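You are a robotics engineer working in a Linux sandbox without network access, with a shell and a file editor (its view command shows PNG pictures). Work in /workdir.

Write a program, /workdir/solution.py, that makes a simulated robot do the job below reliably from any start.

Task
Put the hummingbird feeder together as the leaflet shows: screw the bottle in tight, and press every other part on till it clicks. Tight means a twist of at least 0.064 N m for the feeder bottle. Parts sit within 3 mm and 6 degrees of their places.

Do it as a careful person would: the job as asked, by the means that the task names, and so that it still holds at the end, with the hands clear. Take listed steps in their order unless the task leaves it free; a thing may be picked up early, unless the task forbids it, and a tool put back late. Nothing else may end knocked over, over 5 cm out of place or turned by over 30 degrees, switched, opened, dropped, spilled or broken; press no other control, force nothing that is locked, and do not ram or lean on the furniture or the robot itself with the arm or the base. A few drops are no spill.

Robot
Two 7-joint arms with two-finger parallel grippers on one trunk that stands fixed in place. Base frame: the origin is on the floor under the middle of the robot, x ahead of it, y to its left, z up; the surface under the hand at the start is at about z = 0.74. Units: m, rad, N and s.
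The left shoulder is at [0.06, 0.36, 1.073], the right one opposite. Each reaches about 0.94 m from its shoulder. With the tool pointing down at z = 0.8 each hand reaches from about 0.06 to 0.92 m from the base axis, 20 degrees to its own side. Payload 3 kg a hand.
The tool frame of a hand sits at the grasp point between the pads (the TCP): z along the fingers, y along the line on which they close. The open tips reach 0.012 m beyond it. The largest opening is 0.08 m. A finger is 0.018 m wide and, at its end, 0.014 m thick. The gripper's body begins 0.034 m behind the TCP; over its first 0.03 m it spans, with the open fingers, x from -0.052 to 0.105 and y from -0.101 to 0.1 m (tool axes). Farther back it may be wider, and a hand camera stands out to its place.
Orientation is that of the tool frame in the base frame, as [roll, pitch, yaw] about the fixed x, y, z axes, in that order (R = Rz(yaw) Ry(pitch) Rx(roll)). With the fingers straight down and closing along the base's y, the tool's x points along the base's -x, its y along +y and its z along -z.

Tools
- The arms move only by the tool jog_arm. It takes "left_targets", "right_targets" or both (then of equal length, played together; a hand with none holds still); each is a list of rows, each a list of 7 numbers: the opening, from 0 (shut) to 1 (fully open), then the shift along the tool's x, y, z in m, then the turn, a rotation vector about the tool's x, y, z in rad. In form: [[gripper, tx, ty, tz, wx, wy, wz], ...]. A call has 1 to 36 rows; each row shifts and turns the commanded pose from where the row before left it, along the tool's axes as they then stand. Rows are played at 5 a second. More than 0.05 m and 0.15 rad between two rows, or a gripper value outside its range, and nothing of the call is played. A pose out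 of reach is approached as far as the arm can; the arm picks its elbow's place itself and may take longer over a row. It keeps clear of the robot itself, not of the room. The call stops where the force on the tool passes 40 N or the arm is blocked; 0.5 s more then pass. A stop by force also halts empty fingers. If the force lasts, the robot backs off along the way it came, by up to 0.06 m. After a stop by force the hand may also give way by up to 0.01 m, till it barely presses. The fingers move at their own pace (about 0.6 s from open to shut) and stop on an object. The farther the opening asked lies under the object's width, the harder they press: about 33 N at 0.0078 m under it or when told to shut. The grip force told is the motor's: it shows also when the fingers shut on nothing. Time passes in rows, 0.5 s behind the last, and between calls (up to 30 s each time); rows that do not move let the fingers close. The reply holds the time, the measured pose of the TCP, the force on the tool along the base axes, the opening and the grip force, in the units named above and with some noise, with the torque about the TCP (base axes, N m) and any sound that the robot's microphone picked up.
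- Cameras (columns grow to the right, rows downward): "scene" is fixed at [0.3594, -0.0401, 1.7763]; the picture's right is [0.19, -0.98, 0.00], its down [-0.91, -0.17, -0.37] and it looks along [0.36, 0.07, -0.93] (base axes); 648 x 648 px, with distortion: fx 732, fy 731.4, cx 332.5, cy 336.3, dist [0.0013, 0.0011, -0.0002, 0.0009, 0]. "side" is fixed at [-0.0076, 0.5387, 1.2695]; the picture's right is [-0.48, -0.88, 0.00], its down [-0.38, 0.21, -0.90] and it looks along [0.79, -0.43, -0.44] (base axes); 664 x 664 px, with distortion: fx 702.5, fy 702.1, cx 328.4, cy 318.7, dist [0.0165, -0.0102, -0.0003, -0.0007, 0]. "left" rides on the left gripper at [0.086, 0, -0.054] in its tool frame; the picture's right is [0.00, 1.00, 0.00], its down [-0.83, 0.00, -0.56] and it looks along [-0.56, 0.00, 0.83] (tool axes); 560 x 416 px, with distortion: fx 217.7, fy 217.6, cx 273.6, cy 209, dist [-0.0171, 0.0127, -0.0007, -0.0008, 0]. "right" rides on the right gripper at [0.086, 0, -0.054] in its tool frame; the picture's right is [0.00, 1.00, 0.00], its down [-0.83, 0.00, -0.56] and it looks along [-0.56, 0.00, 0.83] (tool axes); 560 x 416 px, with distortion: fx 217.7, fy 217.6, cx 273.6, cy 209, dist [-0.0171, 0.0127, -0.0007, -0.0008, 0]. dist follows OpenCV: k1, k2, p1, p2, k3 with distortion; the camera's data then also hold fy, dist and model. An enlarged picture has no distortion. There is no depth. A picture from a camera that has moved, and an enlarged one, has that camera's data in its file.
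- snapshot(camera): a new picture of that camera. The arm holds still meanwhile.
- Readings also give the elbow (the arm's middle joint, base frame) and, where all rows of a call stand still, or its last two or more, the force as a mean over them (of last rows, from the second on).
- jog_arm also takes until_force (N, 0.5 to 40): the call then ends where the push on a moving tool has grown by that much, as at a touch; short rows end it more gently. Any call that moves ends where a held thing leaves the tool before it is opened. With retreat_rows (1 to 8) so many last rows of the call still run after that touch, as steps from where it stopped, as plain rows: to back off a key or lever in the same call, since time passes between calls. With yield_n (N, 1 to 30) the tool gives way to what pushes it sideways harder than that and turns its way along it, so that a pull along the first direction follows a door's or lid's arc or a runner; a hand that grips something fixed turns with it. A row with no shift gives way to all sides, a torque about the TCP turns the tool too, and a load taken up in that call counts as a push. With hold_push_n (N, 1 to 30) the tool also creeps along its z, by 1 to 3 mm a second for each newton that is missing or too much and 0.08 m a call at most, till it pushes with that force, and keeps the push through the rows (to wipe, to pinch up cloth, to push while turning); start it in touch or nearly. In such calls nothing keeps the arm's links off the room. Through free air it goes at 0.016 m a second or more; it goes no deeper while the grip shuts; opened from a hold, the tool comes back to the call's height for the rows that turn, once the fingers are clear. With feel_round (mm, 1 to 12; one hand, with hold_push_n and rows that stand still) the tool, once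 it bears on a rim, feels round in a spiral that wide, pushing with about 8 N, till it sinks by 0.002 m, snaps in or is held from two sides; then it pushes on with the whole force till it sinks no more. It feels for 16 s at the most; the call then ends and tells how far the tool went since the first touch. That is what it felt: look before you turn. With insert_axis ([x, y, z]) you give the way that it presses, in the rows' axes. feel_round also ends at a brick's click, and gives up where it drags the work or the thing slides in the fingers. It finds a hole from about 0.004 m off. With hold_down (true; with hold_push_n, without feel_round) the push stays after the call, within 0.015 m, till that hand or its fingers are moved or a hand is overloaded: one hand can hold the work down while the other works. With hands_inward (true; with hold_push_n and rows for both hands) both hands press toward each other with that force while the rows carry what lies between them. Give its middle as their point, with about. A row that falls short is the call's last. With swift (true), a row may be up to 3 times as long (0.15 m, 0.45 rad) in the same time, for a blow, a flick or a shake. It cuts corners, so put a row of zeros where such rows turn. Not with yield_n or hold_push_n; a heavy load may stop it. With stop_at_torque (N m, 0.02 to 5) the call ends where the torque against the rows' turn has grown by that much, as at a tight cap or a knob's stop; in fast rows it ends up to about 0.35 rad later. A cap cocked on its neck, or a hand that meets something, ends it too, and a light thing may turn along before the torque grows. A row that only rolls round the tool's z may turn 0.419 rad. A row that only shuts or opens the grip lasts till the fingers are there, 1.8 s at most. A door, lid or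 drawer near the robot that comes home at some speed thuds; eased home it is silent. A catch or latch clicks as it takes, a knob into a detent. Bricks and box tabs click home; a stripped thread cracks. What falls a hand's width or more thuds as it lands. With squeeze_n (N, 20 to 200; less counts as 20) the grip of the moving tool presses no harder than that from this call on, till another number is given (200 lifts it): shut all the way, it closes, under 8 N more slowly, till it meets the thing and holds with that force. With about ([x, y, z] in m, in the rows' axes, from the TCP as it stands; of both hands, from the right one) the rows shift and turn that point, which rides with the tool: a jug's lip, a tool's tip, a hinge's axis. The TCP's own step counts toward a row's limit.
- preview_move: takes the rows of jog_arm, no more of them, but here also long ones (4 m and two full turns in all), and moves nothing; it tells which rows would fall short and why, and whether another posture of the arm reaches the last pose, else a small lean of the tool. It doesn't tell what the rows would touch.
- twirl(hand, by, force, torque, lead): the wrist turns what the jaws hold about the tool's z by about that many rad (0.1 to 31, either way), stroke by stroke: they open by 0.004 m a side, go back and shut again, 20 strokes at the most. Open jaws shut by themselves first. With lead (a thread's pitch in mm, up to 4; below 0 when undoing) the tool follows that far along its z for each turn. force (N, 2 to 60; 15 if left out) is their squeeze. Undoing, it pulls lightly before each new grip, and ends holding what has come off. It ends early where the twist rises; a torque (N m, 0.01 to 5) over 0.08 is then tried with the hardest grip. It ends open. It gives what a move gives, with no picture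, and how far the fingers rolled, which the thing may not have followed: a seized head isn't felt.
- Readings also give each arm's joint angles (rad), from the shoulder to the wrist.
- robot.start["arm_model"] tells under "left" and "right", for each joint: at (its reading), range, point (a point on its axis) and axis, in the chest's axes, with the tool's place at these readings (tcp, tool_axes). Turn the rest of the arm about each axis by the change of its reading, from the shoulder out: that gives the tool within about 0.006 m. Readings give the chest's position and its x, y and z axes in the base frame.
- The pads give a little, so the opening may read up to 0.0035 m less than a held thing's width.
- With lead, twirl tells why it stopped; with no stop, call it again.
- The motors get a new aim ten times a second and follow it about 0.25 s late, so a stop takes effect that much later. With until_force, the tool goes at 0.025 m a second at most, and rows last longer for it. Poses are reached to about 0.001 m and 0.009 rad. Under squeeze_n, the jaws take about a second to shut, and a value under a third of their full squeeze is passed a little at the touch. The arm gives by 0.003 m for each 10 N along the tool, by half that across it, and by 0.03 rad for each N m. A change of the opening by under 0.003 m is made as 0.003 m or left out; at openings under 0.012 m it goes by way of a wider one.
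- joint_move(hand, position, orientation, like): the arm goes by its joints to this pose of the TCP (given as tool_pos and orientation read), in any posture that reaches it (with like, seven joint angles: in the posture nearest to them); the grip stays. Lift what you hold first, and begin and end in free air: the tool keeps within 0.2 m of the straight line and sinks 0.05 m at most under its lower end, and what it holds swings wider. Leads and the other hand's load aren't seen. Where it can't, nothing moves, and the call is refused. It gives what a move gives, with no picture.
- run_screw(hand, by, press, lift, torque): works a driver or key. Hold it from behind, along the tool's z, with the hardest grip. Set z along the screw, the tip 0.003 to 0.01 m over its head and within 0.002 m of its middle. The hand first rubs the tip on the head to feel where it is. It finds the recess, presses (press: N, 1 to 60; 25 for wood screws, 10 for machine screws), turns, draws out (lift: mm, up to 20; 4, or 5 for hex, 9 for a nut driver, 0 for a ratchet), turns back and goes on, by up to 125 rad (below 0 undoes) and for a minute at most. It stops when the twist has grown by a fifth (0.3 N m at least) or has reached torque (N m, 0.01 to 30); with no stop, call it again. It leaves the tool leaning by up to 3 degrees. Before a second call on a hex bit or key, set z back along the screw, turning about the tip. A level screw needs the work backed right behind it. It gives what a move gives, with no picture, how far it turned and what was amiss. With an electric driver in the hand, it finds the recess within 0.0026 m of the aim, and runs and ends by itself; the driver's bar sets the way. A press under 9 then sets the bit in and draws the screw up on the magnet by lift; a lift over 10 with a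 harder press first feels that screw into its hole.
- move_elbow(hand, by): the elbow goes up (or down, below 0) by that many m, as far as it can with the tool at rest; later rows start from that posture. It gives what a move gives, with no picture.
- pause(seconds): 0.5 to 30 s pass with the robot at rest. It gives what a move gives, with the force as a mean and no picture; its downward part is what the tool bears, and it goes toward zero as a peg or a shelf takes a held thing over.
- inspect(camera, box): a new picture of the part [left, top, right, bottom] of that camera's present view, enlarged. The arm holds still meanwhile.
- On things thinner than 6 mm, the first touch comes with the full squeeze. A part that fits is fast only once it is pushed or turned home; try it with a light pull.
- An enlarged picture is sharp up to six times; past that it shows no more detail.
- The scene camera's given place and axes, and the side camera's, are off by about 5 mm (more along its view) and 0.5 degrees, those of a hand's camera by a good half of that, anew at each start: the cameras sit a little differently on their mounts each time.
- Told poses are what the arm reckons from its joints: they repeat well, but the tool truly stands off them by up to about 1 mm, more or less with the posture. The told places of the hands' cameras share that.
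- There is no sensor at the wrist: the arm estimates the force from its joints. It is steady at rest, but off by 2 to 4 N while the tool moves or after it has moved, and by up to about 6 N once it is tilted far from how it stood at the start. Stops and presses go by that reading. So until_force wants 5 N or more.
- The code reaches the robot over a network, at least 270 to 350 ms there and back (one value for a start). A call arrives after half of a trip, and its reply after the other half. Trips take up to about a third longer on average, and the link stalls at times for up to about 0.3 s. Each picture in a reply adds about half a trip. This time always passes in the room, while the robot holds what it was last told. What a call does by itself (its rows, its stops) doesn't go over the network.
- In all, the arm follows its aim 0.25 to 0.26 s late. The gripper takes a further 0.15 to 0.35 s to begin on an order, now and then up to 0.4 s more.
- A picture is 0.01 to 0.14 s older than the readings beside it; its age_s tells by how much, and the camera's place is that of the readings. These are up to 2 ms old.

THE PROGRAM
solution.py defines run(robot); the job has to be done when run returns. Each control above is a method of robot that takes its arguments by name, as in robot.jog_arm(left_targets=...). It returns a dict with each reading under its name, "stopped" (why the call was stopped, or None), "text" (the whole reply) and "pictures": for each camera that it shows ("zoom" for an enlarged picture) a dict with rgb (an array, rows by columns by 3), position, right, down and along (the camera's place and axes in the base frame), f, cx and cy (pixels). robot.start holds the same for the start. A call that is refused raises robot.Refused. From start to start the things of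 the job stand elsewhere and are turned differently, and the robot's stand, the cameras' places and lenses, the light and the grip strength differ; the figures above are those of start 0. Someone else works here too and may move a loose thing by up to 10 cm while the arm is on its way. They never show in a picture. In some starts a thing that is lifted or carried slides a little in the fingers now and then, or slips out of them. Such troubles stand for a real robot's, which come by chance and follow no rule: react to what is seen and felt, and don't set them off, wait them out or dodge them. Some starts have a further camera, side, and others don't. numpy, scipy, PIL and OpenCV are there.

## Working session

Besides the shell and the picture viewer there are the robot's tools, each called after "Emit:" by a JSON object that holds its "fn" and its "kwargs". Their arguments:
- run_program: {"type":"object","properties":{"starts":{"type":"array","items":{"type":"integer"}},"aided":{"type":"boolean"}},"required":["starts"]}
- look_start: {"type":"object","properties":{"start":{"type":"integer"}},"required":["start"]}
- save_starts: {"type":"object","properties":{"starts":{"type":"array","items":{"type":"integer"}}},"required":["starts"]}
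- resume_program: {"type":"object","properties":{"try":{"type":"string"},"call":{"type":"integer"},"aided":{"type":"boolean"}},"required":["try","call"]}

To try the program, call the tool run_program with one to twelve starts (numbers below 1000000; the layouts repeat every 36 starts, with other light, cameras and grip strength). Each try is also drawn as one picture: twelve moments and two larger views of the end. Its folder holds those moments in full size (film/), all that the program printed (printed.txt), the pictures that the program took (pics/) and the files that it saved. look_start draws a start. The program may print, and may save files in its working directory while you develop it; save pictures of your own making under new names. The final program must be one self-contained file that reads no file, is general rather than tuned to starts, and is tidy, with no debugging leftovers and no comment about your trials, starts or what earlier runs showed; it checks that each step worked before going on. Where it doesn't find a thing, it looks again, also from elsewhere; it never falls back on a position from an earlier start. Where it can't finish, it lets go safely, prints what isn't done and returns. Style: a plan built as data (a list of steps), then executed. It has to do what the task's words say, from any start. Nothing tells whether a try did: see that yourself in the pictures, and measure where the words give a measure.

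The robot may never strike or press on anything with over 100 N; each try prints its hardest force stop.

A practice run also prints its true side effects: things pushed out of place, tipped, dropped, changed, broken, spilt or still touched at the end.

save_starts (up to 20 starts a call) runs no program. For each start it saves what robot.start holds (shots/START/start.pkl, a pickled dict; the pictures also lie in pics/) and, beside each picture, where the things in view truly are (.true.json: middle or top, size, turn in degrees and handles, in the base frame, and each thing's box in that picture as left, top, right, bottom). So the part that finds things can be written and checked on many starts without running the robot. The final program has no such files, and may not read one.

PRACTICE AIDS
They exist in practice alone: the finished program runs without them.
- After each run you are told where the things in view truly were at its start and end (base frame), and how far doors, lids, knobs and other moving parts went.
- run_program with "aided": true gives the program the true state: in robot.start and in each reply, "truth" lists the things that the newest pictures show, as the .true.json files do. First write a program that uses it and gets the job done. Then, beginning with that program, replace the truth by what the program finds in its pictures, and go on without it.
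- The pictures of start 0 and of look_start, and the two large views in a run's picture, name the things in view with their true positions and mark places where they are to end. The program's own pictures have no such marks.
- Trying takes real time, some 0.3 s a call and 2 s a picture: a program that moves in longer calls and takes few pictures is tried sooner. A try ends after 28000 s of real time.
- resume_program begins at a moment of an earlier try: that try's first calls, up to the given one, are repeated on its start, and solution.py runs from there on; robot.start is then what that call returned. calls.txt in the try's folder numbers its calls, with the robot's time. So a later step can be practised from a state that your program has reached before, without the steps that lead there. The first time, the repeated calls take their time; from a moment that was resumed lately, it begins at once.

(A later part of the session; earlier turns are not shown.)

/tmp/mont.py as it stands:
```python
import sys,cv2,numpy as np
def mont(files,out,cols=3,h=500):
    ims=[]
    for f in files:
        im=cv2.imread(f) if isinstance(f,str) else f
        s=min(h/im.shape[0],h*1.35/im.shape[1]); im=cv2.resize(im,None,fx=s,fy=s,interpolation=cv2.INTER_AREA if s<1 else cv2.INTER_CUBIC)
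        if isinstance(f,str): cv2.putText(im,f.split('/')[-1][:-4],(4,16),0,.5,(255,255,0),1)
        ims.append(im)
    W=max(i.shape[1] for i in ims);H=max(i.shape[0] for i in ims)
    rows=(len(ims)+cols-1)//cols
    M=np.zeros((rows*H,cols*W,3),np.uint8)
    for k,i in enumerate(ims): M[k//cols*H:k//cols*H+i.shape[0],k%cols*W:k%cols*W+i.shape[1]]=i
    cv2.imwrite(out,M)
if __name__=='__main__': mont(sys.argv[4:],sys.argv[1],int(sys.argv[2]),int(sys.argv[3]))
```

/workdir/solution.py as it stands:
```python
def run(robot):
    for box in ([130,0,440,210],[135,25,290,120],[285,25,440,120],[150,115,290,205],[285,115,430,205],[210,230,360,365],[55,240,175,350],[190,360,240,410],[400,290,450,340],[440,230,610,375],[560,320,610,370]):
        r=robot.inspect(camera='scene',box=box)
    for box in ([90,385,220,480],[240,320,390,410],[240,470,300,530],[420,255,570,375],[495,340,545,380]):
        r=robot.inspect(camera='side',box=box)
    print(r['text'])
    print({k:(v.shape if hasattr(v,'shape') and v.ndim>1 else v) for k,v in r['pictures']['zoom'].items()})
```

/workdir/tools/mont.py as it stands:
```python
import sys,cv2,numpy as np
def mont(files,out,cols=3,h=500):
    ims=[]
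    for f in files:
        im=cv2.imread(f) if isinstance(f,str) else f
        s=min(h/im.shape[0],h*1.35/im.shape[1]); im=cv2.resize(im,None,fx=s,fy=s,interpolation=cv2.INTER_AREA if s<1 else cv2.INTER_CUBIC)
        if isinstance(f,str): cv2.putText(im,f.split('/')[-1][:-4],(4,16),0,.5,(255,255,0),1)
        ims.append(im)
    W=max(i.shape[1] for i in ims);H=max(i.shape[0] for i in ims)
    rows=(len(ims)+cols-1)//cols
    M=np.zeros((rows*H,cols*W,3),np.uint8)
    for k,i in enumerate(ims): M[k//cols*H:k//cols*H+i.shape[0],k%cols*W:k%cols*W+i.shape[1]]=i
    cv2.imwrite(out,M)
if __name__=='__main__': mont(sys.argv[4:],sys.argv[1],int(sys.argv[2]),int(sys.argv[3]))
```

View /tmp/a.png

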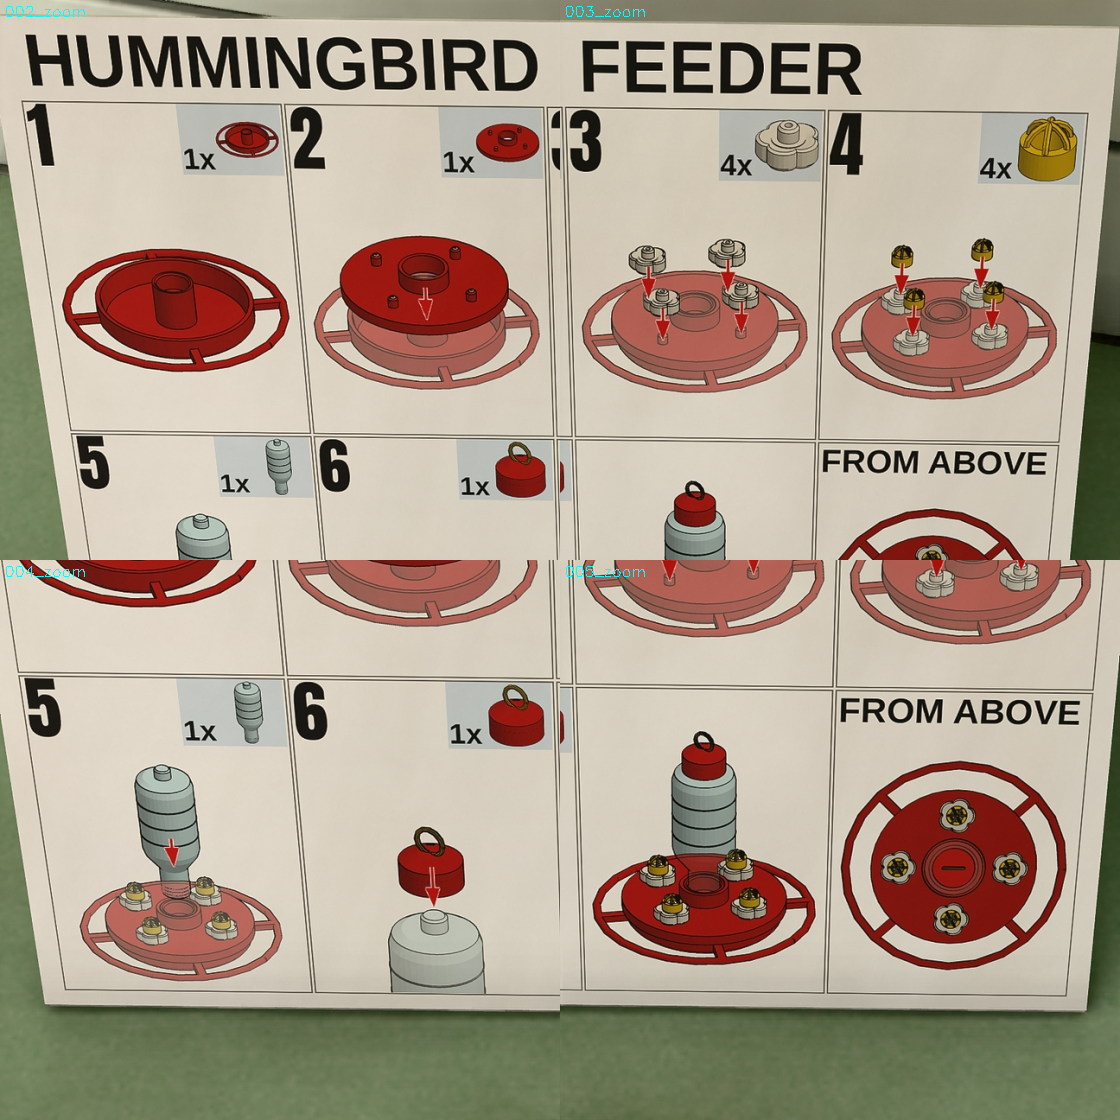

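View /tmp/b.png

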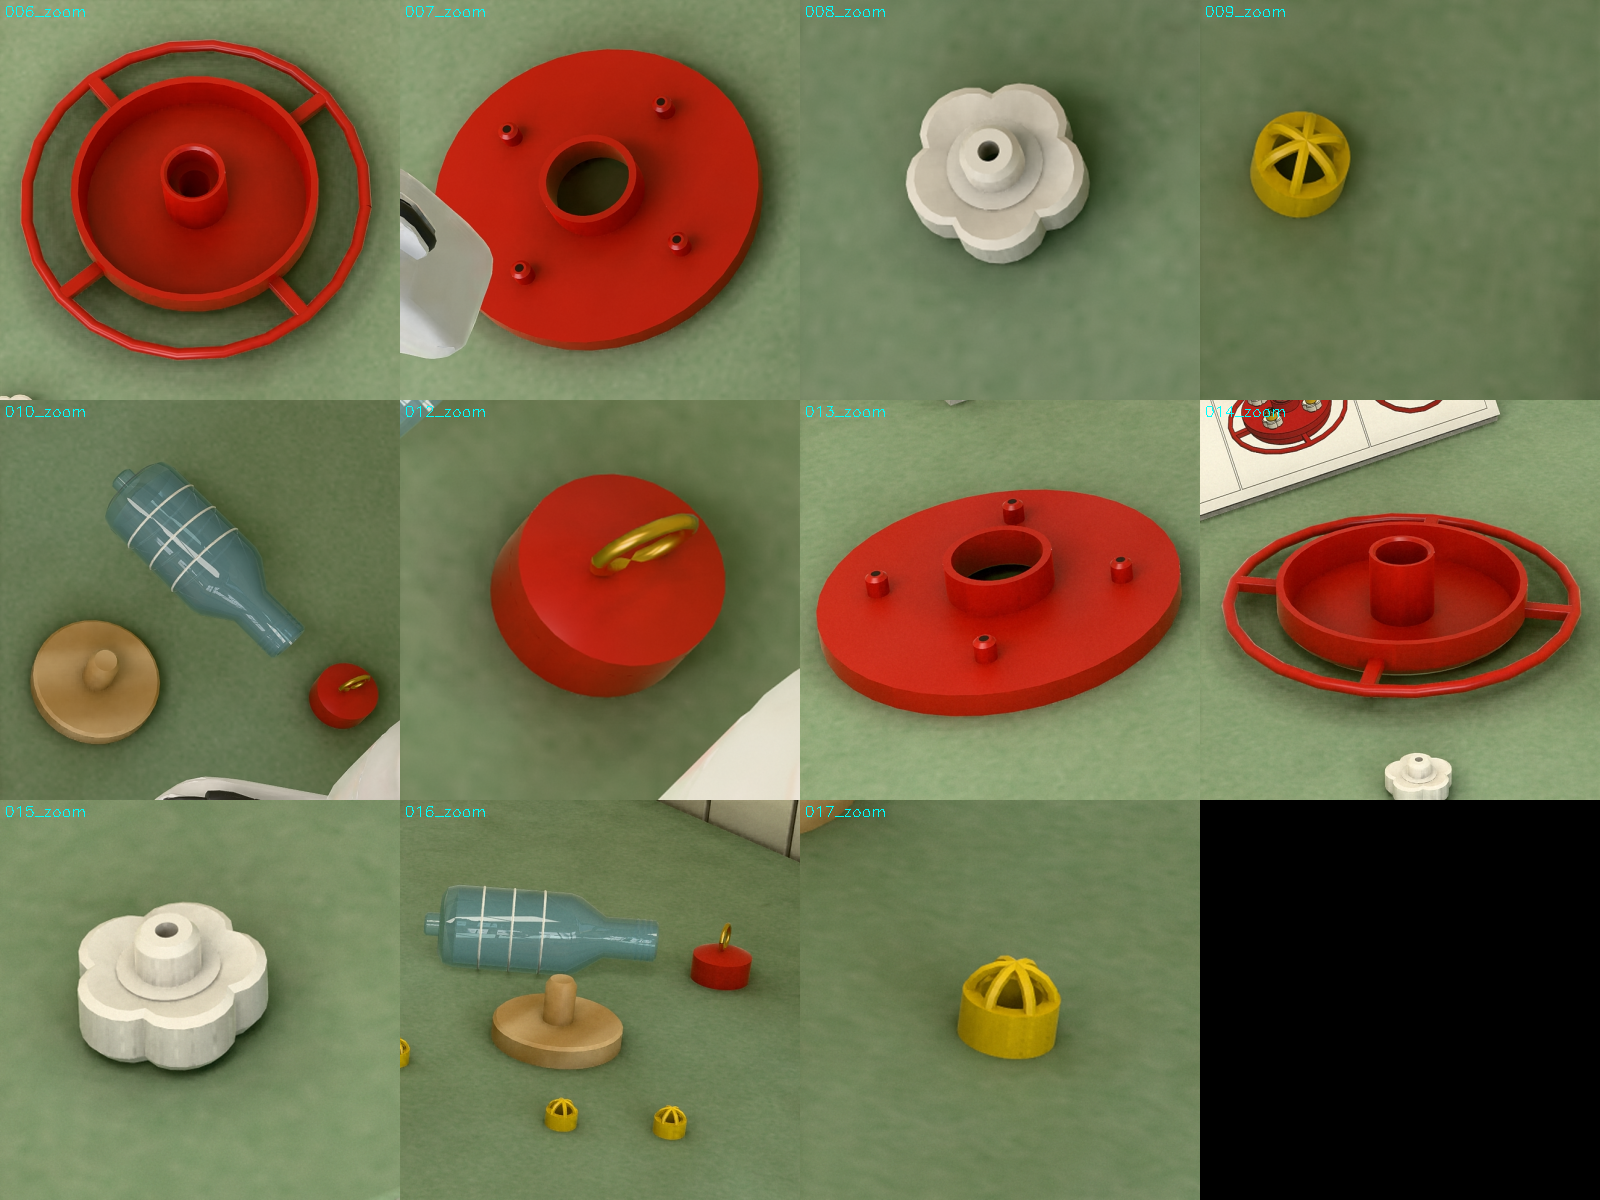

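```bash
cd /workdir; cat > tools/truth.py <<'E'
import pickle,json,glob,numpy as np
def truth(s):
    T={}
    for f in glob.glob(f'/workdir/shots/{s}/pics/*.true.json'):
        for t in json.load(open(f))['things']:
            T[(t['name'],tuple(t['centre']))]=t
    return list(T.values())
def start(s): return pickle.load(open(f'/workdir/shots/{s}/start.pkl','rb'))
E
python3 - <<'E'
import sys; sys.path.insert(0,'/workdir/tools')
from truth import *
for s in range(36):
    o=f'{s:2d} '
    for t in sorted(truth(s),key=lambda t:t['name'],reverse=True):
        if t['name']=='leaflet': print(t); continue
        c=np.array(t['centre'][:2]); l=np.linalg.norm(c-[.06,.36]); r=np.linalg.norm(c-[.06,-.36])
        o+=f"{t['name'].split()[-1][:3]} {l*100:.0f}/{r*100:.0f} "
    print(o)
E
mkdir -p dev; cat > dev/base.py <<'E'
import numpy as np, cv2, pickle
from scipy.spatial.transform import Rotation as Rot
np.set_printoptions(precision=4,suppress=True,linewidth=200)
DOWN=np.diag([-1.,1,-1])
def Rz(a): return Rot.from_rotvec([0,0,a]).as_matrix()
def Ry(a): return Rot.from_rotvec([0,a,0]).as_matrix()
def ori(yaw=0,tilt=0): return Rz(yaw)@Ry(-tilt)@DOWN
class Arm:
    def __init__(s,robot,h):
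        s.robot=robot; s.h=h; s.take(robot.start); s.g=min(1,s.gap/.08)
    def take(s,r):
        s.r=r; h=s.h
        s.p=np.array(r[h+'_tool_pos']); s.R=Rot.from_euler('xyz',r[h+'_orientation']).as_matrix()
        s.f=np.array(r[h+'_ft_force']); s.t=np.array(r[h+'_wrist_torque']); s.gap=r[h+'_finger_gap']
        return r
    def rows(s,p,R=None,step=.04,astep=.13,p0=None,R0=None):
        p0=s.p if p0 is None else p0; R0=s.R if R0 is None else R0
        R=R0 if R is None else R; p=np.array(p,float)
        w=Rot.from_matrix(R0.T@R).as_rotvec()
        n=max(1,int(np.ceil(max(np.linalg.norm(p-p0)/step,np.linalg.norm(w)/astep))))
        out=[]
        for i in range(n):
            Ri=R0@Rot.from_rotvec(w*i/n).as_matrix()
            out.append([s.g,*(Ri.T@(p-p0)/n),*(w/n)])
        return out
    def jog(s,rows,**k):
        for i in range(0,len(rows),36):
            r=s.take(s.robot.jog_arm(**{s.h+'_targets':[[float(x) for x in q] for q in rows[i:i+36]]},**k))
        return r
    def go(s,p,R=None,step=.04,**k):
        return s.jog(s.rows(p,R,step),**k)
    def grip(s,g,**k):
        s.g=g; return s.jog([[g,0,0,0,0,0,0]],**k)
    def still(s,n=3,**k): return s.jog([[s.g,0,0,0,0,0,0]]*n,**k)
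    def show(s,tag=''):
        r=s.r
        extra=[l for l in r['text'].split('\n') if not l.startswith(('left_','right_','chest','time'))]
        print(f"[{r['time']:.1f}] {tag} {s.h} p={s.p} rpy={np.array(r[s.h+'_orientation'])} f={s.f} t={s.t} gap={s.gap} gf={r[s.h+'_grasp_force']} stop={r['stopped']} pics={list(r.get('pictures',{}))} {extra}")
def find(r,name): return [t for t in r['truth'] if t['name']==name]
def zoom(robot,cam,pic,P,half):
    d=np.array(P)-pic['position']; z=d@pic['along']
    u=pic['cx']+pic['f']*(d@pic['right'])/z; v=pic['cy']+pic['f']*(d@pic['down'])/z; h=pic['f']*half/z
    H,W=pic['rgb'].shape[:2]
    return robot.inspect(camera=cam,box=[int(max(0,u-h)),int(max(0,v-h)),int(min(W,u+h)),int(min(H,v+h))])
E
cat > dev/e1.py <<'E'
def run(robot):
    L=Arm(robot,'left'); T=robot.start
    print(type(T['truth']), T['truth'][:1] if isinstance(T['truth'],list) else T['truth'])
    c=np.array(find(T,'feeder cover')[0]['centre']); d=np.array(find(T,'nectar dish')[0]['centre'])
    r=L.go([c[0],c[1],.86],ori()); print(r['text']); print(list(r)); L.show('over')
    r=robot.preview_move(left_targets=[[1,-.3,0,0,0,0,0]]); print(r['text'],list(r))
    r=robot.preview_move(left_targets=[[1,0.05,0,0,0,0,0]]); print(r['text'],list(r))
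    for i in range(2): L.still(); L.show('still')
    for i in range(4): L.jog([[1,0.0003,0,0,0,0,0]]); L.show('tiny')
    for i in range(4): L.jog([[1,-0.0003,0,0,0,0,0]]); L.show('tiny')
    L.go([c[0],c[1],.80],ori()); L.show('low')
    r=robot.snapshot(camera='left'); zoom(robot,'left',r['pictures']['left'],c,.05)
    L.go([c[0],c[1],.7645],ori()); L.show('at')
    L.grip(0); L.show('grip')
    r=robot.snapshot(camera='left')
    L.go([c[0],c[1],.83],ori()); L.show('lift'); 
    L.take(robot.pause(seconds=1)); L.show('pause')
    L.go([d[0],d[1],.83],ori()); L.show('over dish')
    L.go([d[0],d[1],.81],ori()); L.show('over dish')
    r=robot.snapshot(camera='left'); print(find(r,'feeder cover'),find(r,'nectar dish'))
    zoom(robot,'side',T['pictures']['side'],d+[0,0,.02],.11)
    L.go([d[0],d[1],.77],ori(),step=.002,until_force=8); L.show('touch')
    r=zoom(robot,'side',T['pictures']['side'],d+[0,0,.02],.11); print(find(r,'feeder cover'),find(r,'nectar dish'))
    for f in (8,15,22,30):
        L.still(8,hold_push_n=f); L.show(f'push {f}')
    L.grip(1); L.go([d[0],d[1],.86],ori()); L.show('up')
    r=zoom(robot,'side',T['pictures']['side'],d+[0,0,.02],.11); print(find(r,'feeder cover'),find(r,'nectar dish'))
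    r=robot.snapshot(camera='left')
E
cat dev/base.py dev/e1.py > solution.py
```

```text
 0 dis 78/88 cap 103/75 flo 51/84 flo 61/69 flo 61/81 flo 54/71 cov 70/101 bot 101/83 peg 91/75 gua 80/69 gua 84/58 gua 80/64 gua 87/81 
 1 dis 74/81 cap 86/57 flo 66/61 flo 58/66 flo 53/83 flo 52/98 cov 69/103 bot 95/64 peg 89/73 gua 53/66 gua 82/59 gua 80/73 gua 75/54 
 2 dis 72/80 cap 79/54 flo 59/65 flo 77/113 flo 50/86 flo 61/109 cov 64/92 bot 73/65 peg 86/75 gua 86/63 gua 80/64 gua 86/57 gua 102/76 
 3 dis 79/78 cap 74/55 flo 61/76 flo 58/65 flo 68/84 flo 64/102 cov 78/100 bot 94/57 peg 89/73 gua 68/56 gua 98/77 gua 91/59 gua 83/55 
 4 dis 81/67 cap 102/67 flo 64/88 flo 65/80 flo 55/89 flo 67/74 cov 81/88 bot 100/82 peg 99/71 gua 65/67 gua 84/54 gua 70/56 gua 108/66 
 5 dis 97/55 cap 117/58 flo 80/63 flo 80/46 flo 87/80 flo 88/71 cov 103/78 bot 104/37 peg 105/49 gua 80/58 gua 97/31 gua 111/45 gua 79/38 
 6 dis 80/74 cap 79/53 flo 66/97 flo 57/70 flo 55/92 flo 53/81 cov 68/84 bot 100/73 peg 93/72 gua 65/59 gua 81/58 gua 91/62 gua 101/60 
 7 dis 73/86 cap 70/57 flo 56/76 flo 64/63 flo 54/98 flo 67/113 cov 70/101 bot 87/57 peg 86/75 gua 82/54 gua 74/64 gua 91/53 gua 58/72 
 8 dis 75/77 cap 97/81 flo 68/92 flo 59/62 flo 58/84 flo 60/91 cov 85/106 bot 79/55 peg 89/73 gua 73/92 gua 54/69 gua 97/60 gua 92/58 
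 9 dis 92/50 cap 108/44 flo 78/55 flo 86/65 flo 92/85 flo 82/71 cov 99/72 bot 102/44 peg 112/56 gua 88/31 gua 108/63 gua 84/31 gua 99/35 
10 dis 82/70 cap 95/57 flo 63/59 flo 92/84 flo 59/84 flo 58/78 cov 76/86 bot 109/67 peg 99/71 gua 67/55 gua 98/83 gua 113/72 gua 97/77 
11 dis 72/81 cap 90/67 flo 71/95 flo 56/72 flo 59/86 flo 52/95 cov 73/108 bot 83/54 peg 86/75 gua 95/75 gua 97/80 gua 77/72 gua 67/56 
12 dis 93/53 cap 93/29 flo 85/70 flo 84/59 flo 75/56 flo 80/72 cov 106/79 bot 92/39 peg 103/47 gua 78/43 gua 120/61 gua 111/63 gua 99/32 
13 dis 81/82 cap 104/70 flo 72/103 flo 62/75 flo 56/89 flo 61/99 cov 72/91 bot 92/71 peg 93/66 gua 89/55 gua 69/64 gua 74/64 gua 76/61 
14 dis 67/84 cap 70/56 flo 70/99 flo 53/87 flo 49/90 flo 53/98 cov 70/109 bot 82/69 peg 87/79 gua 80/82 gua 69/72 gua 77/75 gua 93/77 
15 dis 80/76 cap 106/67 flo 53/83 flo 64/64 flo 59/98 flo 60/91 cov 71/87 bot 78/56 peg 92/72 gua 106/86 gua 85/67 gua 93/63 gua 99/80 
16 dis 82/70 cap 93/48 flo 70/54 flo 65/93 flo 61/80 flo 63/75 cov 78/89 bot 85/51 peg 99/71 gua 98/81 gua 89/51 gua 103/66 gua 85/58 
17 dis 87/76 cap 116/89 flo 85/55 flo 55/70 flo 51/77 flo 68/67 cov 67/81 bot 98/58 peg 99/71 gua 89/54 gua 76/56 gua 79/62 gua 112/83 
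18 dis 72/72 cap 109/75 flo 57/78 flo 54/94 flo 66/99 flo 50/82 cov 70/92 bot 93/56 peg 92/72 gua 83/62 gua 95/85 gua 101/82 gua 99/68 
19 dis 81/75 cap 68/56 flo 61/72 flo 60/101 flo 58/93 flo 62/81 cov 84/100 bot 88/58 peg 92/72 gua 69/79 gua 101/74 gua 62/65 gua 88/64 
20 dis 74/73 cap 95/66 flo 62/79 flo 53/79 flo 50/88 flo 76/89 cov 70/101 bot 88/53 peg 92/72 gua 103/62 gua 82/68 gua 65/57 gua 68/55 
21 dis 79/77 cap 106/79 flo 57/70 flo 62/87 flo 57/100 flo 64/94 cov 76/92 bot 80/66 peg 92/72 gua 95/58 gua 78/52 gua 104/62 gua 87/59 
22 dis 81/80 cap 86/61 flo 68/94 flo 59/74 flo 63/98 flo 59/81 cov 80/99 bot 69/54 peg 92/72 gua 72/52 gua 68/59 gua 98/59 gua 100/66 
23 dis 63/71 cap 99/75 flo 72/65 flo 85/86 flo 75/111 flo 49/81 cov 80/106 bot 82/51 peg 89/73 gua 91/69 gua 78/71 gua 86/76 gua 79/64 
24 dis 83/68 cap 92/52 flo 49/77 flo 85/84 flo 63/88 flo 56/91 cov 67/76 bot 109/70 peg 98/65 gua 102/62 gua 82/48 gua 113/71 gua 82/52 
25 dis 76/84 cap 78/62 flo 62/66 flo 67/100 flo 55/81 flo 56/91 cov 80/111 bot 70/64 peg 86/75 gua 64/59 gua 61/73 gua 91/67 gua 88/63 
26 dis 82/77 cap 103/80 flo 55/72 flo 71/109 flo 60/94 flo 67/97 cov 69/86 bot 93/55 peg 92/72 gua 64/61 gua 87/60 gua 84/64 gua 98/60 
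{'name': 'leaflet', 'centre': [1.004, 0.068, 0.873], 'size': [0.42, 0.193, 0.265], 'yaw': -91.0, 'tilt': 0, 'foot_top_z': [0.74, 1.005], 'box': [132, 260, 374, 393]}
27 dis 77/80 cap 98/75 flo 49/74 flo 60/85 flo 59/69 flo 56/74 cov 72/98 bot 73/59 peg 89/73 gua 94/65 gua 83/50 gua 90/64 gua 90/55 
28 dis 73/70 cap 98/64 flo 54/77 flo 53/97 flo 49/86 flo 62/101 cov 70/89 bot 90/79 peg 90/70 gua 73/50 gua 99/70 gua 83/56 gua 109/87 
29 dis 72/85 cap 96/78 flo 58/65 flo 56/103 flo 52/75 flo 52/93 cov 75/105 bot 89/63 peg 84/77 gua 64/64 gua 83/57 gua 94/84 gua 92/69 
30 dis 69/79 cap 86/61 flo 60/64 flo 52/99 flo 52/78 flo 50/93 cov 65/95 bot 78/75 peg 90/79 gua 96/60 gua 79/59 gua 70/61 gua 87/93 
31 dis 77/80 cap 79/56 flo 76/110 flo 57/68 flo 52/74 flo 53/84 cov 67/91 bot 88/59 peg 89/73 gua 101/86 gua 71/56 gua 64/61 gua 71/61 
32 dis 77/85 cap 90/57 flo 67/65 flo 54/98 flo 69/112 flo 50/83 cov 72/102 bot 78/57 peg 86/75 gua 61/62 gua 57/76 gua 80/54 gua 96/73 
33 dis 72/81 cap 75/65 flo 55/82 flo 51/91 flo 55/72 flo 59/95 cov 73/102 bot 91/64 peg 86/75 gua 81/58 gua 105/83 gua 96/75 gua 75/56 
34 dis 78/85 cap 78/58 flo 66/107 flo 58/96 flo 69/68 flo 52/98 cov 74/100 bot 93/72 gua 69/59 gua 73/63 gua 79/70 gua 102/77 
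{'name': 'leaflet', 'centre': [1.044, 0.081, 0.873], 'size': [0.42, 0.193, 0.265], 'yaw': -85.0, 'tilt': 0, 'foot_top_z': [0.74, 1.005], 'box': [113, 248, 319, 374]}
35 dis 77/85 cap 78/64 flo 62/71 flo 58/104 flo 76/103 flo 50/80 cov 61/90 bot 79/53 peg 86/75 gua 89/53 gua 73/65 gua 66/68 gua 109/83 
```

Emit:
{"fn": "run_program", "kwargs": {"starts": [1], "aided": true}}

```text
start 1: the program ran to its end; ended at 49 s after 35 calls; force stops 0; side effects: none; picture: runs/004_start1/film.png
truly, at the start (base frame, m): nectar dish middle [0.738, 0.075, 0.761], turned -89.0 degrees; feeder cover middle [0.746, 0.402, 0.752], turned 110.0 degrees; feeder flower middle [0.583, -0.05, 0.749], turned 123.0 degrees; bee guard middle [0.526, 0.114, 0.748], turned 0.0 degrees; feeder flower middle [0.563, 0.074, 0.749], turned 89.0 degrees; bee guard middle [0.631, -0.227, 0.748], turned 99.0 degrees; feeder flower middle [0.585, 0.279, 0.749], turned -15.0 degrees; bee guard middle [0.729, -0.078, 0.748], turned -42.0 degrees; feeder flower middle [0.564, 0.475, 0.749], turned 120.0 degrees; bee guard middle [0.572, -0.182, 0.748], turned 35.0 degrees; feeder bottle middle [0.702, -0.345, 0.768], turned 116.0 degrees; hanger cap middle [0.626, -0.283, 0.76], turned -146.0 degrees; draining peg middle [0.772, -0.179, 0.761], turned -90.0 degrees
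truly, at the end (base frame, m): nectar dish middle [0.742, 0.106, 0.761], turned -89.0 degrees; feeder cover middle [0.775, 0.492, 0.752], turned 111.0 degrees; feeder flower middle [0.583, -0.05, 0.749], turned 123.0 degrees; bee guard middle [0.526, 0.114, 0.748], turned 0.0 degrees; feeder flower middle [0.563, 0.074, 0.749], turned 89.0 degrees; bee guard middle [0.631, -0.227, 0.748], turned 99.0 degrees; feeder flower middle [0.585, 0.279, 0.749], turned -15.0 degrees; bee guard middle [0.729, -0.078, 0.748], turned -42.0 degrees; feeder flower middle [0.564, 0.475, 0.749], turned 120.0 degrees; bee guard middle [0.572, -0.182, 0.748], turned 35.0 degrees; feeder bottle middle [0.702, -0.345, 0.768], turned 116.0 degrees; hanger cap middle [0.626, -0.283, 0.76], turned -146.0 degrees; draining peg middle [0.772, -0.179, 0.761], turned -90.0 degrees; leaflet middle [1.05, 0.151, 0.873], turned -97.0 degrees
 about the tool's z of: [4.363, -1.92]"]
[{'name': 'feeder cover', 'centre': [0.775, 0.492, 0.752], 'size': [0.148, 0.148, 0.025], 'yaw': 111.0, 'tilt': 0, 'foot_top_z': [0.74, 0.765]}] [{'name': 'nectar dish', 'centre': [0.738, 0.075, 0.761], 'size': [0.203, 0.203, 0.042], 'yaw': -89.0, 'tilt': 0, 'foot_top_z': [0.74, 0.782]}]
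[32.8] touch left p=[0.7384 0.0748 0.7944] rpy=[-3.14   0.    -3.141] f=[0.8 0.1 1.1] t=[ 0.07  0.07 -0.05] gap=0.0 gf=24.3 stop=stopped in row 11 (left hand): the force on the tool changed by as much as was asked; the commanded pose now lies on the row's line, as far along as the tool got pics=[] ["left joints allow a turn about the tool's z of: [4.363, -1.92]", "stopped in row 11 (left hand): the force on the tool changed by as much as was asked; the commanded pose now lies on the row's line, as far along as the tool got"]
[{'name': 'feeder cover', 'centre': [0.775, 0.492, 0.752], 'size': [0.148, 0.148, 0.025], 'yaw': 111.0, 'tilt': 0, 'foot_top_z': [0.74, 0.765]}] [{'name': 'nectar dish', 'centre': [0.739, 0.075, 0.761], 'size': [0.203, 0.203, 0.042], 'yaw': -89.0, 'tilt': 0, 'foot_top_z': [0.74, 0.782]}]
[35.9] push 8 left p=[0.7389 0.0745 0.794 ] rpy=[-3.138  0.004  3.142] f=[0.9 0.1 7.6] t=[-0.02  0.21  0.02] gap=0.0 gf=25.2 stop=None pics=[] ["left joints allow a turn about the tool's z of: [4.363, -1.92]"]
[38.4] push 15 left p=[0.7389 0.0744 0.7934] rpy=[-3.135  0.003  3.14 ] f=[-3.7  2.3 16.3] t=[-0.08  0.3  -0.03] gap=0.0 gf=25.1 stop=None pics=[] ["left joints allow a turn about the tool's z of: [4.363, -1.92]"]
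[40.9] push 22 left p=[0.7393 0.0742 0.7932] rpy=[-3.133  0.005  3.14 ] f=[-5.8  3.4 21.5] t=[-0.09  0.35 -0.06] gap=0.0 gf=25.2 stop=None pics=[] ["left joints allow a turn about the tool's z of: [4.363, -1.92]"]
[43.4] push 30 left p=[0.7405 0.0735 0.7926] rpy=[-3.131  0.009  3.14 ] f=[-8.1  5.1 30.6] t=[-0.14  0.33 -0.06] gap=0.0 gf=24.8 stop=None pics=[] ["left joints allow a turn about the tool's z of: [4.363, -1.92]"]
[47.2] up left p=[0.7344 0.0759 0.8387] rpy=[ 3.135 -0.007  3.14 ] f=[ 0.1 -0.7  0.8] t=[-0.06 -0.07 -0.01] gap=0.08 gf=0.0 stop=None pics=[] ["left joints allow a turn about the tool's z of: [4.363, -1.92]"]
[{'name': 'feeder cover', 'centre': [0.775, 0.492, 0.752], 'size': [0.148, 0.148, 0.025], 'yaw': 111.0, 'tilt': 0, 'foot_top_z': [0.74, 0.765]}] [{'name': 'nectar dish', 'centre': [0.742, 0.106, 0.761], 'size': [0.203, 0.203, 0.042], 'yaw': -89.0, 'tilt': 0, 'foot_top_z': [0.74, 0.782]}]
```

```bash
cd /workdir; sed -e 's/"left joints allow[^"]*"//' runs/004_start1/printed.txt | cut -c1-420 | head -62; ls runs/004_start1/pics | grep png; cat runs/004_start1/calls.txt | tr '\n' ';'
```

```text
<class 'list'> [{'name': 'nectar dish', 'centre': [0.738, 0.075, 0.761], 'size': [0.203, 0.203, 0.042], 'yaw': -89.0, 'tilt': 0, 'foot_top_z': [0.74, 0.782]}]
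time: 2.7
left_tool_pos: [0.7459, 0.4018, 0.8609]
left_orientation: [-3.141, -0.002, -3.141]
left_ft_force: [0.3, 0.2, 0.7]
left_wrist_torque: [-0.13, 0.05, -0.04]
left_finger_gap: 0.08
left_grasp_force: 0.0
left_joint angles: [-0.063, 0.675, 0.002, 1.642, 0.0, 0.827, -0.061]
left_elbow: [0.321, 0.3759, 1.2679]
right_tool_pos: [0.5237, -0.1866, 0.984]
right_orientation: [3.141, 0.0, 3.138]
right_ft_force: [0.5, -0.4, -0.1]
right_wrist_torque: [-0.02, 0.05, -0.03]
right_finger_gap: 0.08
right_grasp_force: 0.1
right_joint angles: [0.283, -0.04, 0.075, 2.36, 0.003, 0.822, 0.36]
right_elbow: [0.1251, -0.335, 1.3919]
left joints allow a turn about the tool's z of: [4.014, -2.618]
chest position: [-0.0003, -0.0003, 1.0731]
chest axes: [[1.0, 0.0, 0.0003], [0.0, 1.0, 0.0002], [-0.0003, -0.0002, 1.0]]
['stopped', 'text', 'time', 'left_tool_pos', 'left_orientation', 'left_ft_force', 'left_wrist_torque', 'left_finger_gap', 'left_grasp_force', 'left_joint angles', 'left_elbow', 'right_tool_pos', 'right_orientation', 'right_ft_force', 'right_wrist_torque', 'right_finger_gap', 'right_grasp_force', 'right_joint angles', 'right_elbow', , 'chest position', 'chest axes', 'truth', 'pictures']
[2.7] over left p=[0.7459 0.4018 0.8609] rpy=[-3.141 -0.002 -3.141] f=[0.3 0.2 0.7] t=[-0.13  0.05 -0.04] gap=0.08 gf=0.0 stop=None pics=[] []
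left hand would fall short: row 1 (row 1: the arm is stretched; short by 0.179 m and 0.0 rad; no clear posture reaches the last pose from here) ['stopped', 'text', 'left hand would fall short', 'truth', 'pictures']
every row is in reach ['stopped', 'text', 'every row is in reach', 'truth', 'pictures']
[4.9] still left p=[0.7457 0.4017 0.8604] rpy=[-3.141  0.    -3.141] f=[ 0.5  0.2 -0.1] t=[0.09 0.14 0.  ] gap=0.08 gf=0.0 stop=None pics=[] []
[6.4] still left p=[0.7457 0.4017 0.8604] rpy=[-3.141  0.    -3.141] f=[ 0.5  0.2 -0.1] t=[0.09 0.14 0.01] gap=0.08 gf=0.0 stop=None pics=[] []
[7.5] tiny left p=[0.7457 0.4017 0.8604] rpy=[-3.141  0.    -3.141] f=[ 0.5  0.1 -0.1] t=[0.1  0.14 0.  ] gap=0.08 gf=0.0 stop=None pics=[] []
[8.5] tiny left p=[0.7457 0.4017 0.8604] rpy=[-3.141  0.    -3.141] f=[0.4 0.2 0. ] t=[0.09 0.13 0.  ] gap=0.08 gf=0.1 stop=None pics=[] []
[9.6] tiny left p=[0.7445 0.4016 0.8602] rpy=[-3.141  0.    -3.141] f=[0.6 0.  0.2] t=[0.07 0.1  0.01] gap=0.08 gf=0.0 stop=None pics=[] []
[10.7] tiny left p=[0.7446 0.4016 0.8604] rpy=[-3.141  0.    -3.141] f=[ 0.7 -0.1  0.2] t=[0.08 0.11 0.01] gap=0.08 gf=0.1 stop=None pics=[] []
[11.8] tiny left p=[0.7446 0.4016 0.8604] rpy=[-3.141  0.    -3.141] f=[0.7 0.  0.2] t=[0.07 0.11 0.01] gap=0.08 gf=0.0 stop=None pics=[] []
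[12.9] tiny left p=[0.7446 0.4016 0.8604] rpy=[-3.141  0.    -3.141] f=[ 0.6 -0.1  0.3] t=[0.08 0.1  0.01] gap=0.08 gf=0.1 stop=None pics=[] []
[13.9] tiny left p=[0.746  0.4018 0.8605] rpy=[-3.141  0.    -3.141] f=[ 0.4 -0.3 -0.1] t=[-0.07 -0.23  0.09] gap=0.08 gf=0.0 stop=None pics=[] []
[15.1] tiny left p=[0.7459 0.4018 0.8605] rpy=[-3.141  0.    -3.141] f=[ 0.4 -0.2 -0.1] t=[-0.08 -0.24  0.09] gap=0.08 gf=0.1 stop=None pics=[] []
[16.3] low left p=[0.7458 0.4017 0.8003] rpy=[-3.141  0.    -3.141] f=[-0.6  0.7  2.7] t=[-0.02 -0.25 -0.08] gap=0.08 gf=0.1 stop=None pics=[] []
[18.7] at left p=[0.7458 0.4024 0.7639] rpy=[-3.141  0.    -3.141] f=[0.6 0.8 0.1] t=[-0.12  0.01  0.07] gap=0.08 gf=0.0 stop=None pics=[] []
[20.7] grip left p=[0.7458 0.4023 0.7642] rpy=[-3.141  0.    -3.141] f=[0.7 0.8 0.5] t=[-0.11  0.02  0.07] gap=0.0 gf=25.3 stop=None pics=[] []
[22.7] lift left p=[0.7463 0.4022 0.8302] rpy=[-3.141  0.002 -3.141] f=[-0.3 -0.3  0.5] t=[ 0.1   0.08 -0.19] gap=0.0 gf=25.2 stop=None pics=[] []
[24.6] pause left p=[0.7464 0.4023 0.8298] rpy=[-3.141  0.    -3.141] f=[-0.1 -0.1  0.3] t=[ 0.04  0.13 -0.14] gap=0.0 gf=24.7 stop=None pics=[] []
[27.2] over dish left p=[0.7376 0.0747 0.8295] rpy=[ 3.14  0.   -3.14] f=[0.8 0.9 0.9] t=[-0.12  0.   -0.07] gap=0.0 gf=25.0 stop=None pics=[] []
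[28.4] over dish left p=[0.7378 0.0749 0.8097] rpy=[-3.141  0.    -3.141] f=[-0.2  0.   1.4] t=[-0.03 -0.06 -0.1 ] gap=0.0 gf=25.3 stop=None pics=[] []
[{'name': 'feeder cover', 'centre': [0.775, 0.492, 0.752], 'size': [0.148, 0.148, 0.025], 'yaw': 111.0, 'tilt': 0, 'foot_top_z': [0.74, 0.765]}] [{'name': 'nectar dish', 'centre': [0.738, 0.075, 0.761], 'size': [0.203, 0.203, 0.042], 'yaw': -89.0, 'tilt': 0, 'foot_top_z': [0.74, 0.782]}]
[32.8] touch left p=[0.7384 0.0748 0.7944] rpy=[-3.14   0.    -3.141] f=[0.8 0.1 1.1] t=[ 0.07  0.07 -0.05] gap=0.0 gf=24.3 stop=stopped in row 11 (left hand): the force on the tool changed by as much as was asked; the commanded pose now lies on the row's line, as far along as the tool got pics=[] [, "stopped in row 11 (left hand): the force on the tool changed by as much as was asked; the commanded pose now lies on 
[{'name': 'feeder cover', 'centre': [0.775, 0.492, 0.752], 'size': [0.148, 0.148, 0.025], 'yaw': 111.0, 'tilt': 0, 'foot_top_z': [0.74, 0.765]}] [{'name': 'nectar dish', 'centre': [0.739, 0.075, 0.761], 'size': [0.203, 0.203, 0.042], 'yaw': -89.0, 'tilt': 0, 'foot_top_z': [0.74, 0.782]}]
[35.9] push 8 left p=[0.7389 0.0745 0.794 ] rpy=[-3.138  0.004  3.142] f=[0.9 0.1 7.6] t=[-0.02  0.21  0.02] gap=0.0 gf=25.2 stop=None pics=[] []
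[38.4] push 15 left p=[0.7389 0.0744 0.7934] rpy=[-3.135  0.003  3.14 ] f=[-3.7  2.3 16.3] t=[-0.08  0.3  -0.03] gap=0.0 gf=25.1 stop=None pics=[] []
[40.9] push 22 left p=[0.7393 0.0742 0.7932] rpy=[-3.133  0.005  3.14 ] f=[-5.8  3.4 21.5] t=[-0.09  0.35 -0.06] gap=0.0 gf=25.2 stop=None pics=[] []
[43.4] push 30 left p=[0.7405 0.0735 0.7926] rpy=[-3.131  0.009  3.14 ] f=[-8.1  5.1 30.6] t=[-0.14  0.33 -0.06] gap=0.0 gf=24.8 stop=None pics=[] []
[47.2] up left p=[0.7344 0.0759 0.8387] rpy=[ 3.135 -0.007  3.14 ] f=[ 0.1 -0.7  0.8] t=[-0.06 -0.07 -0.01] gap=0.08 gf=0.0 stop=None pics=[] []
[{'name': 'feeder cover', 'centre': [0.775, 0.492, 0.752], 'size': [0.148, 0.148, 0.025], 'yaw': 111.0, 'tilt': 0, 'foot_top_z': [0.74, 0.765]}] [{'name': 'nectar dish', 'centre': [0.742, 0.106, 0.761], 'size': [0.203, 0.203, 0.042], 'yaw': -89.0, 'tilt': 0, 'foot_top_z': [0.74, 0.782]}]
000_left.png
000_right.png
000_scene.png
000_side.png
017_left.png
018_zoom.png
022_left.png
029_left.png
030_zoom.png
032_zoom.png
042_zoom.png
043_left.png
1 2.7 s jog_arm;2 3.1 s preview_move;3 3.4 s preview_move;4 4.9 s jog_arm;5 6.4 s jog_arm;6 7.5 s jog_arm;7 8.5 s jog_arm;8 9.6 s jog_arm;9 10.7 s jog_arm;10 11.8 s jog_arm;11 12.9 s jog_arm;12 13.9 s jog_arm;13 15.1 s jog_arm;14 16.3 s jog_arm;15 16.7 s snapshot;16 17.3 s inspect;17 18.7 s jog_arm;18 20.7 s jog_arm;19 21.1 s snapshot;20 22.7 s jog_arm;21 24.6 s pause;22 27.2 s jog_arm;23 28.4 s jog_arm;24 28.8 s snapshot;25 29.5 s inspect;26 32.8 s jog_arm;27 33.2 s inspect;28 35.9 s jog_arm;29 38.4 s jog_arm;30 40.9 s jog_arm;31 43.4 s jog_arm;32 46.0 s jog_arm;33 47.2 s jog_arm;34 47.6 s inspect;35 48.2 s snapshot;
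```

View /workdir/runs/004_start1/film.png

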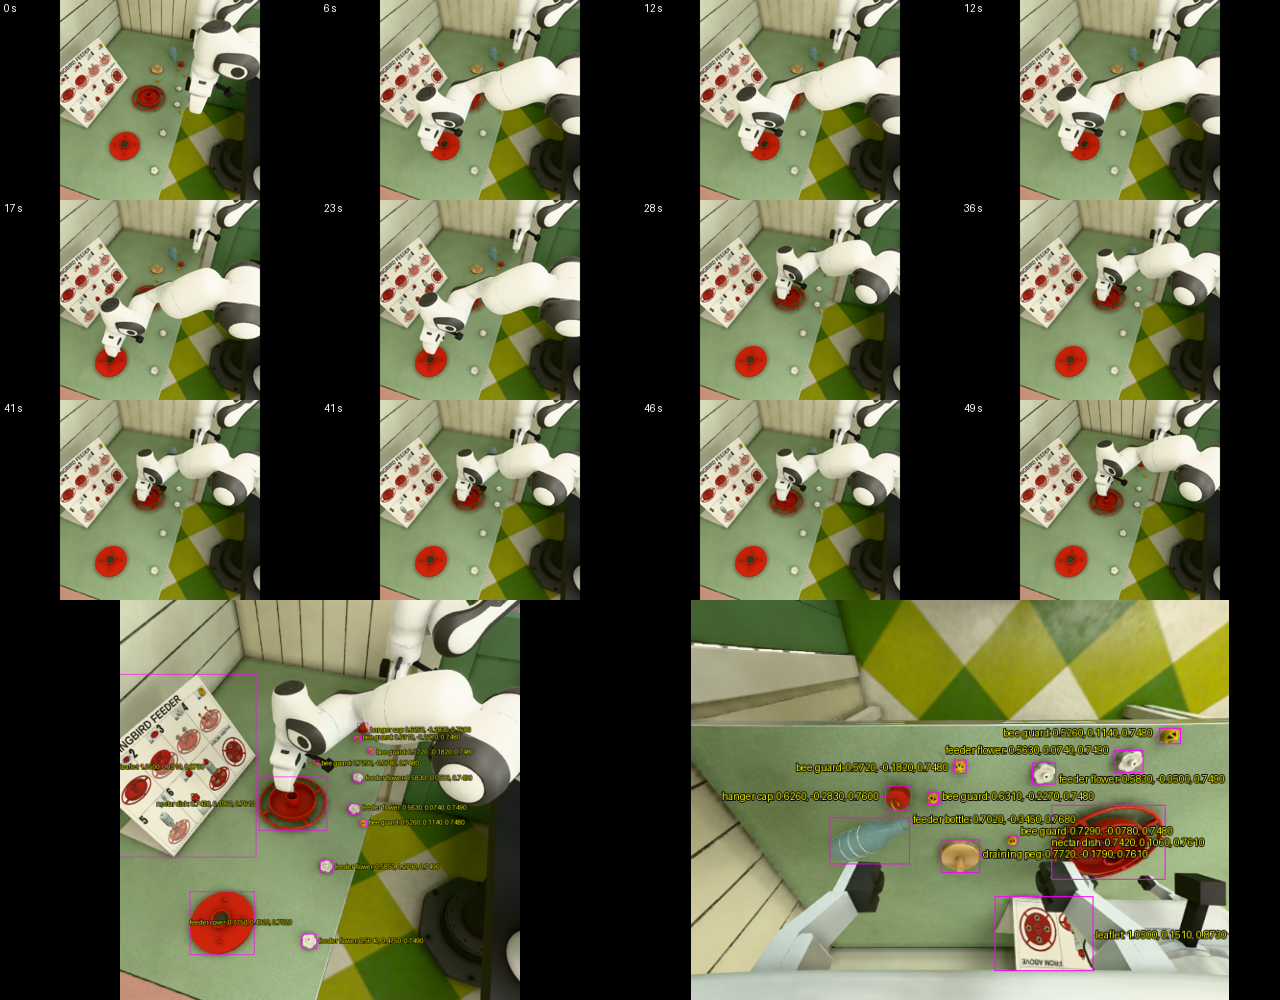

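```bash
cd /workdir; P=runs/004_start1/pics; python3 tools/mont.py /tmp/a.png 3 416 $P/017_left.png $P/018_zoom.png $P/022_left.png $P/029_left.png $P/030_zoom.png $P/043_left.png; cat $P/018_zoom.json $P/017_left.json; python3 -c "
import cv2; print(cv2.imread('$P/018_zoom.png').shape)"
```

```text
{"position": [0.6588, 0.4008, 0.8553], "right": [-0.0004, 1.0, -0.0006], "down": [0.8259, 0.0007, 0.5639], "along": [0.5639, -0.0003, -0.8259], "f": 553.0, "cx": 276.0, "cy": 150.2, "age_s": 0.023}{"position": [0.6588, 0.4008, 0.8551], "right": [-0.0004, 1.0, -0.0006], "down": [0.826, 0.0007, 0.5638], "along": [0.5638, -0.0003, -0.826], "f": 217.7, "cx": 273.6, "cy": 209.0, "fy": 217.6, "dist": [-0.0171, 0.0127, -0.0007, -0.0008, 0], "model": "radial", "age_s": 0.04}(414, 560, 3)
```

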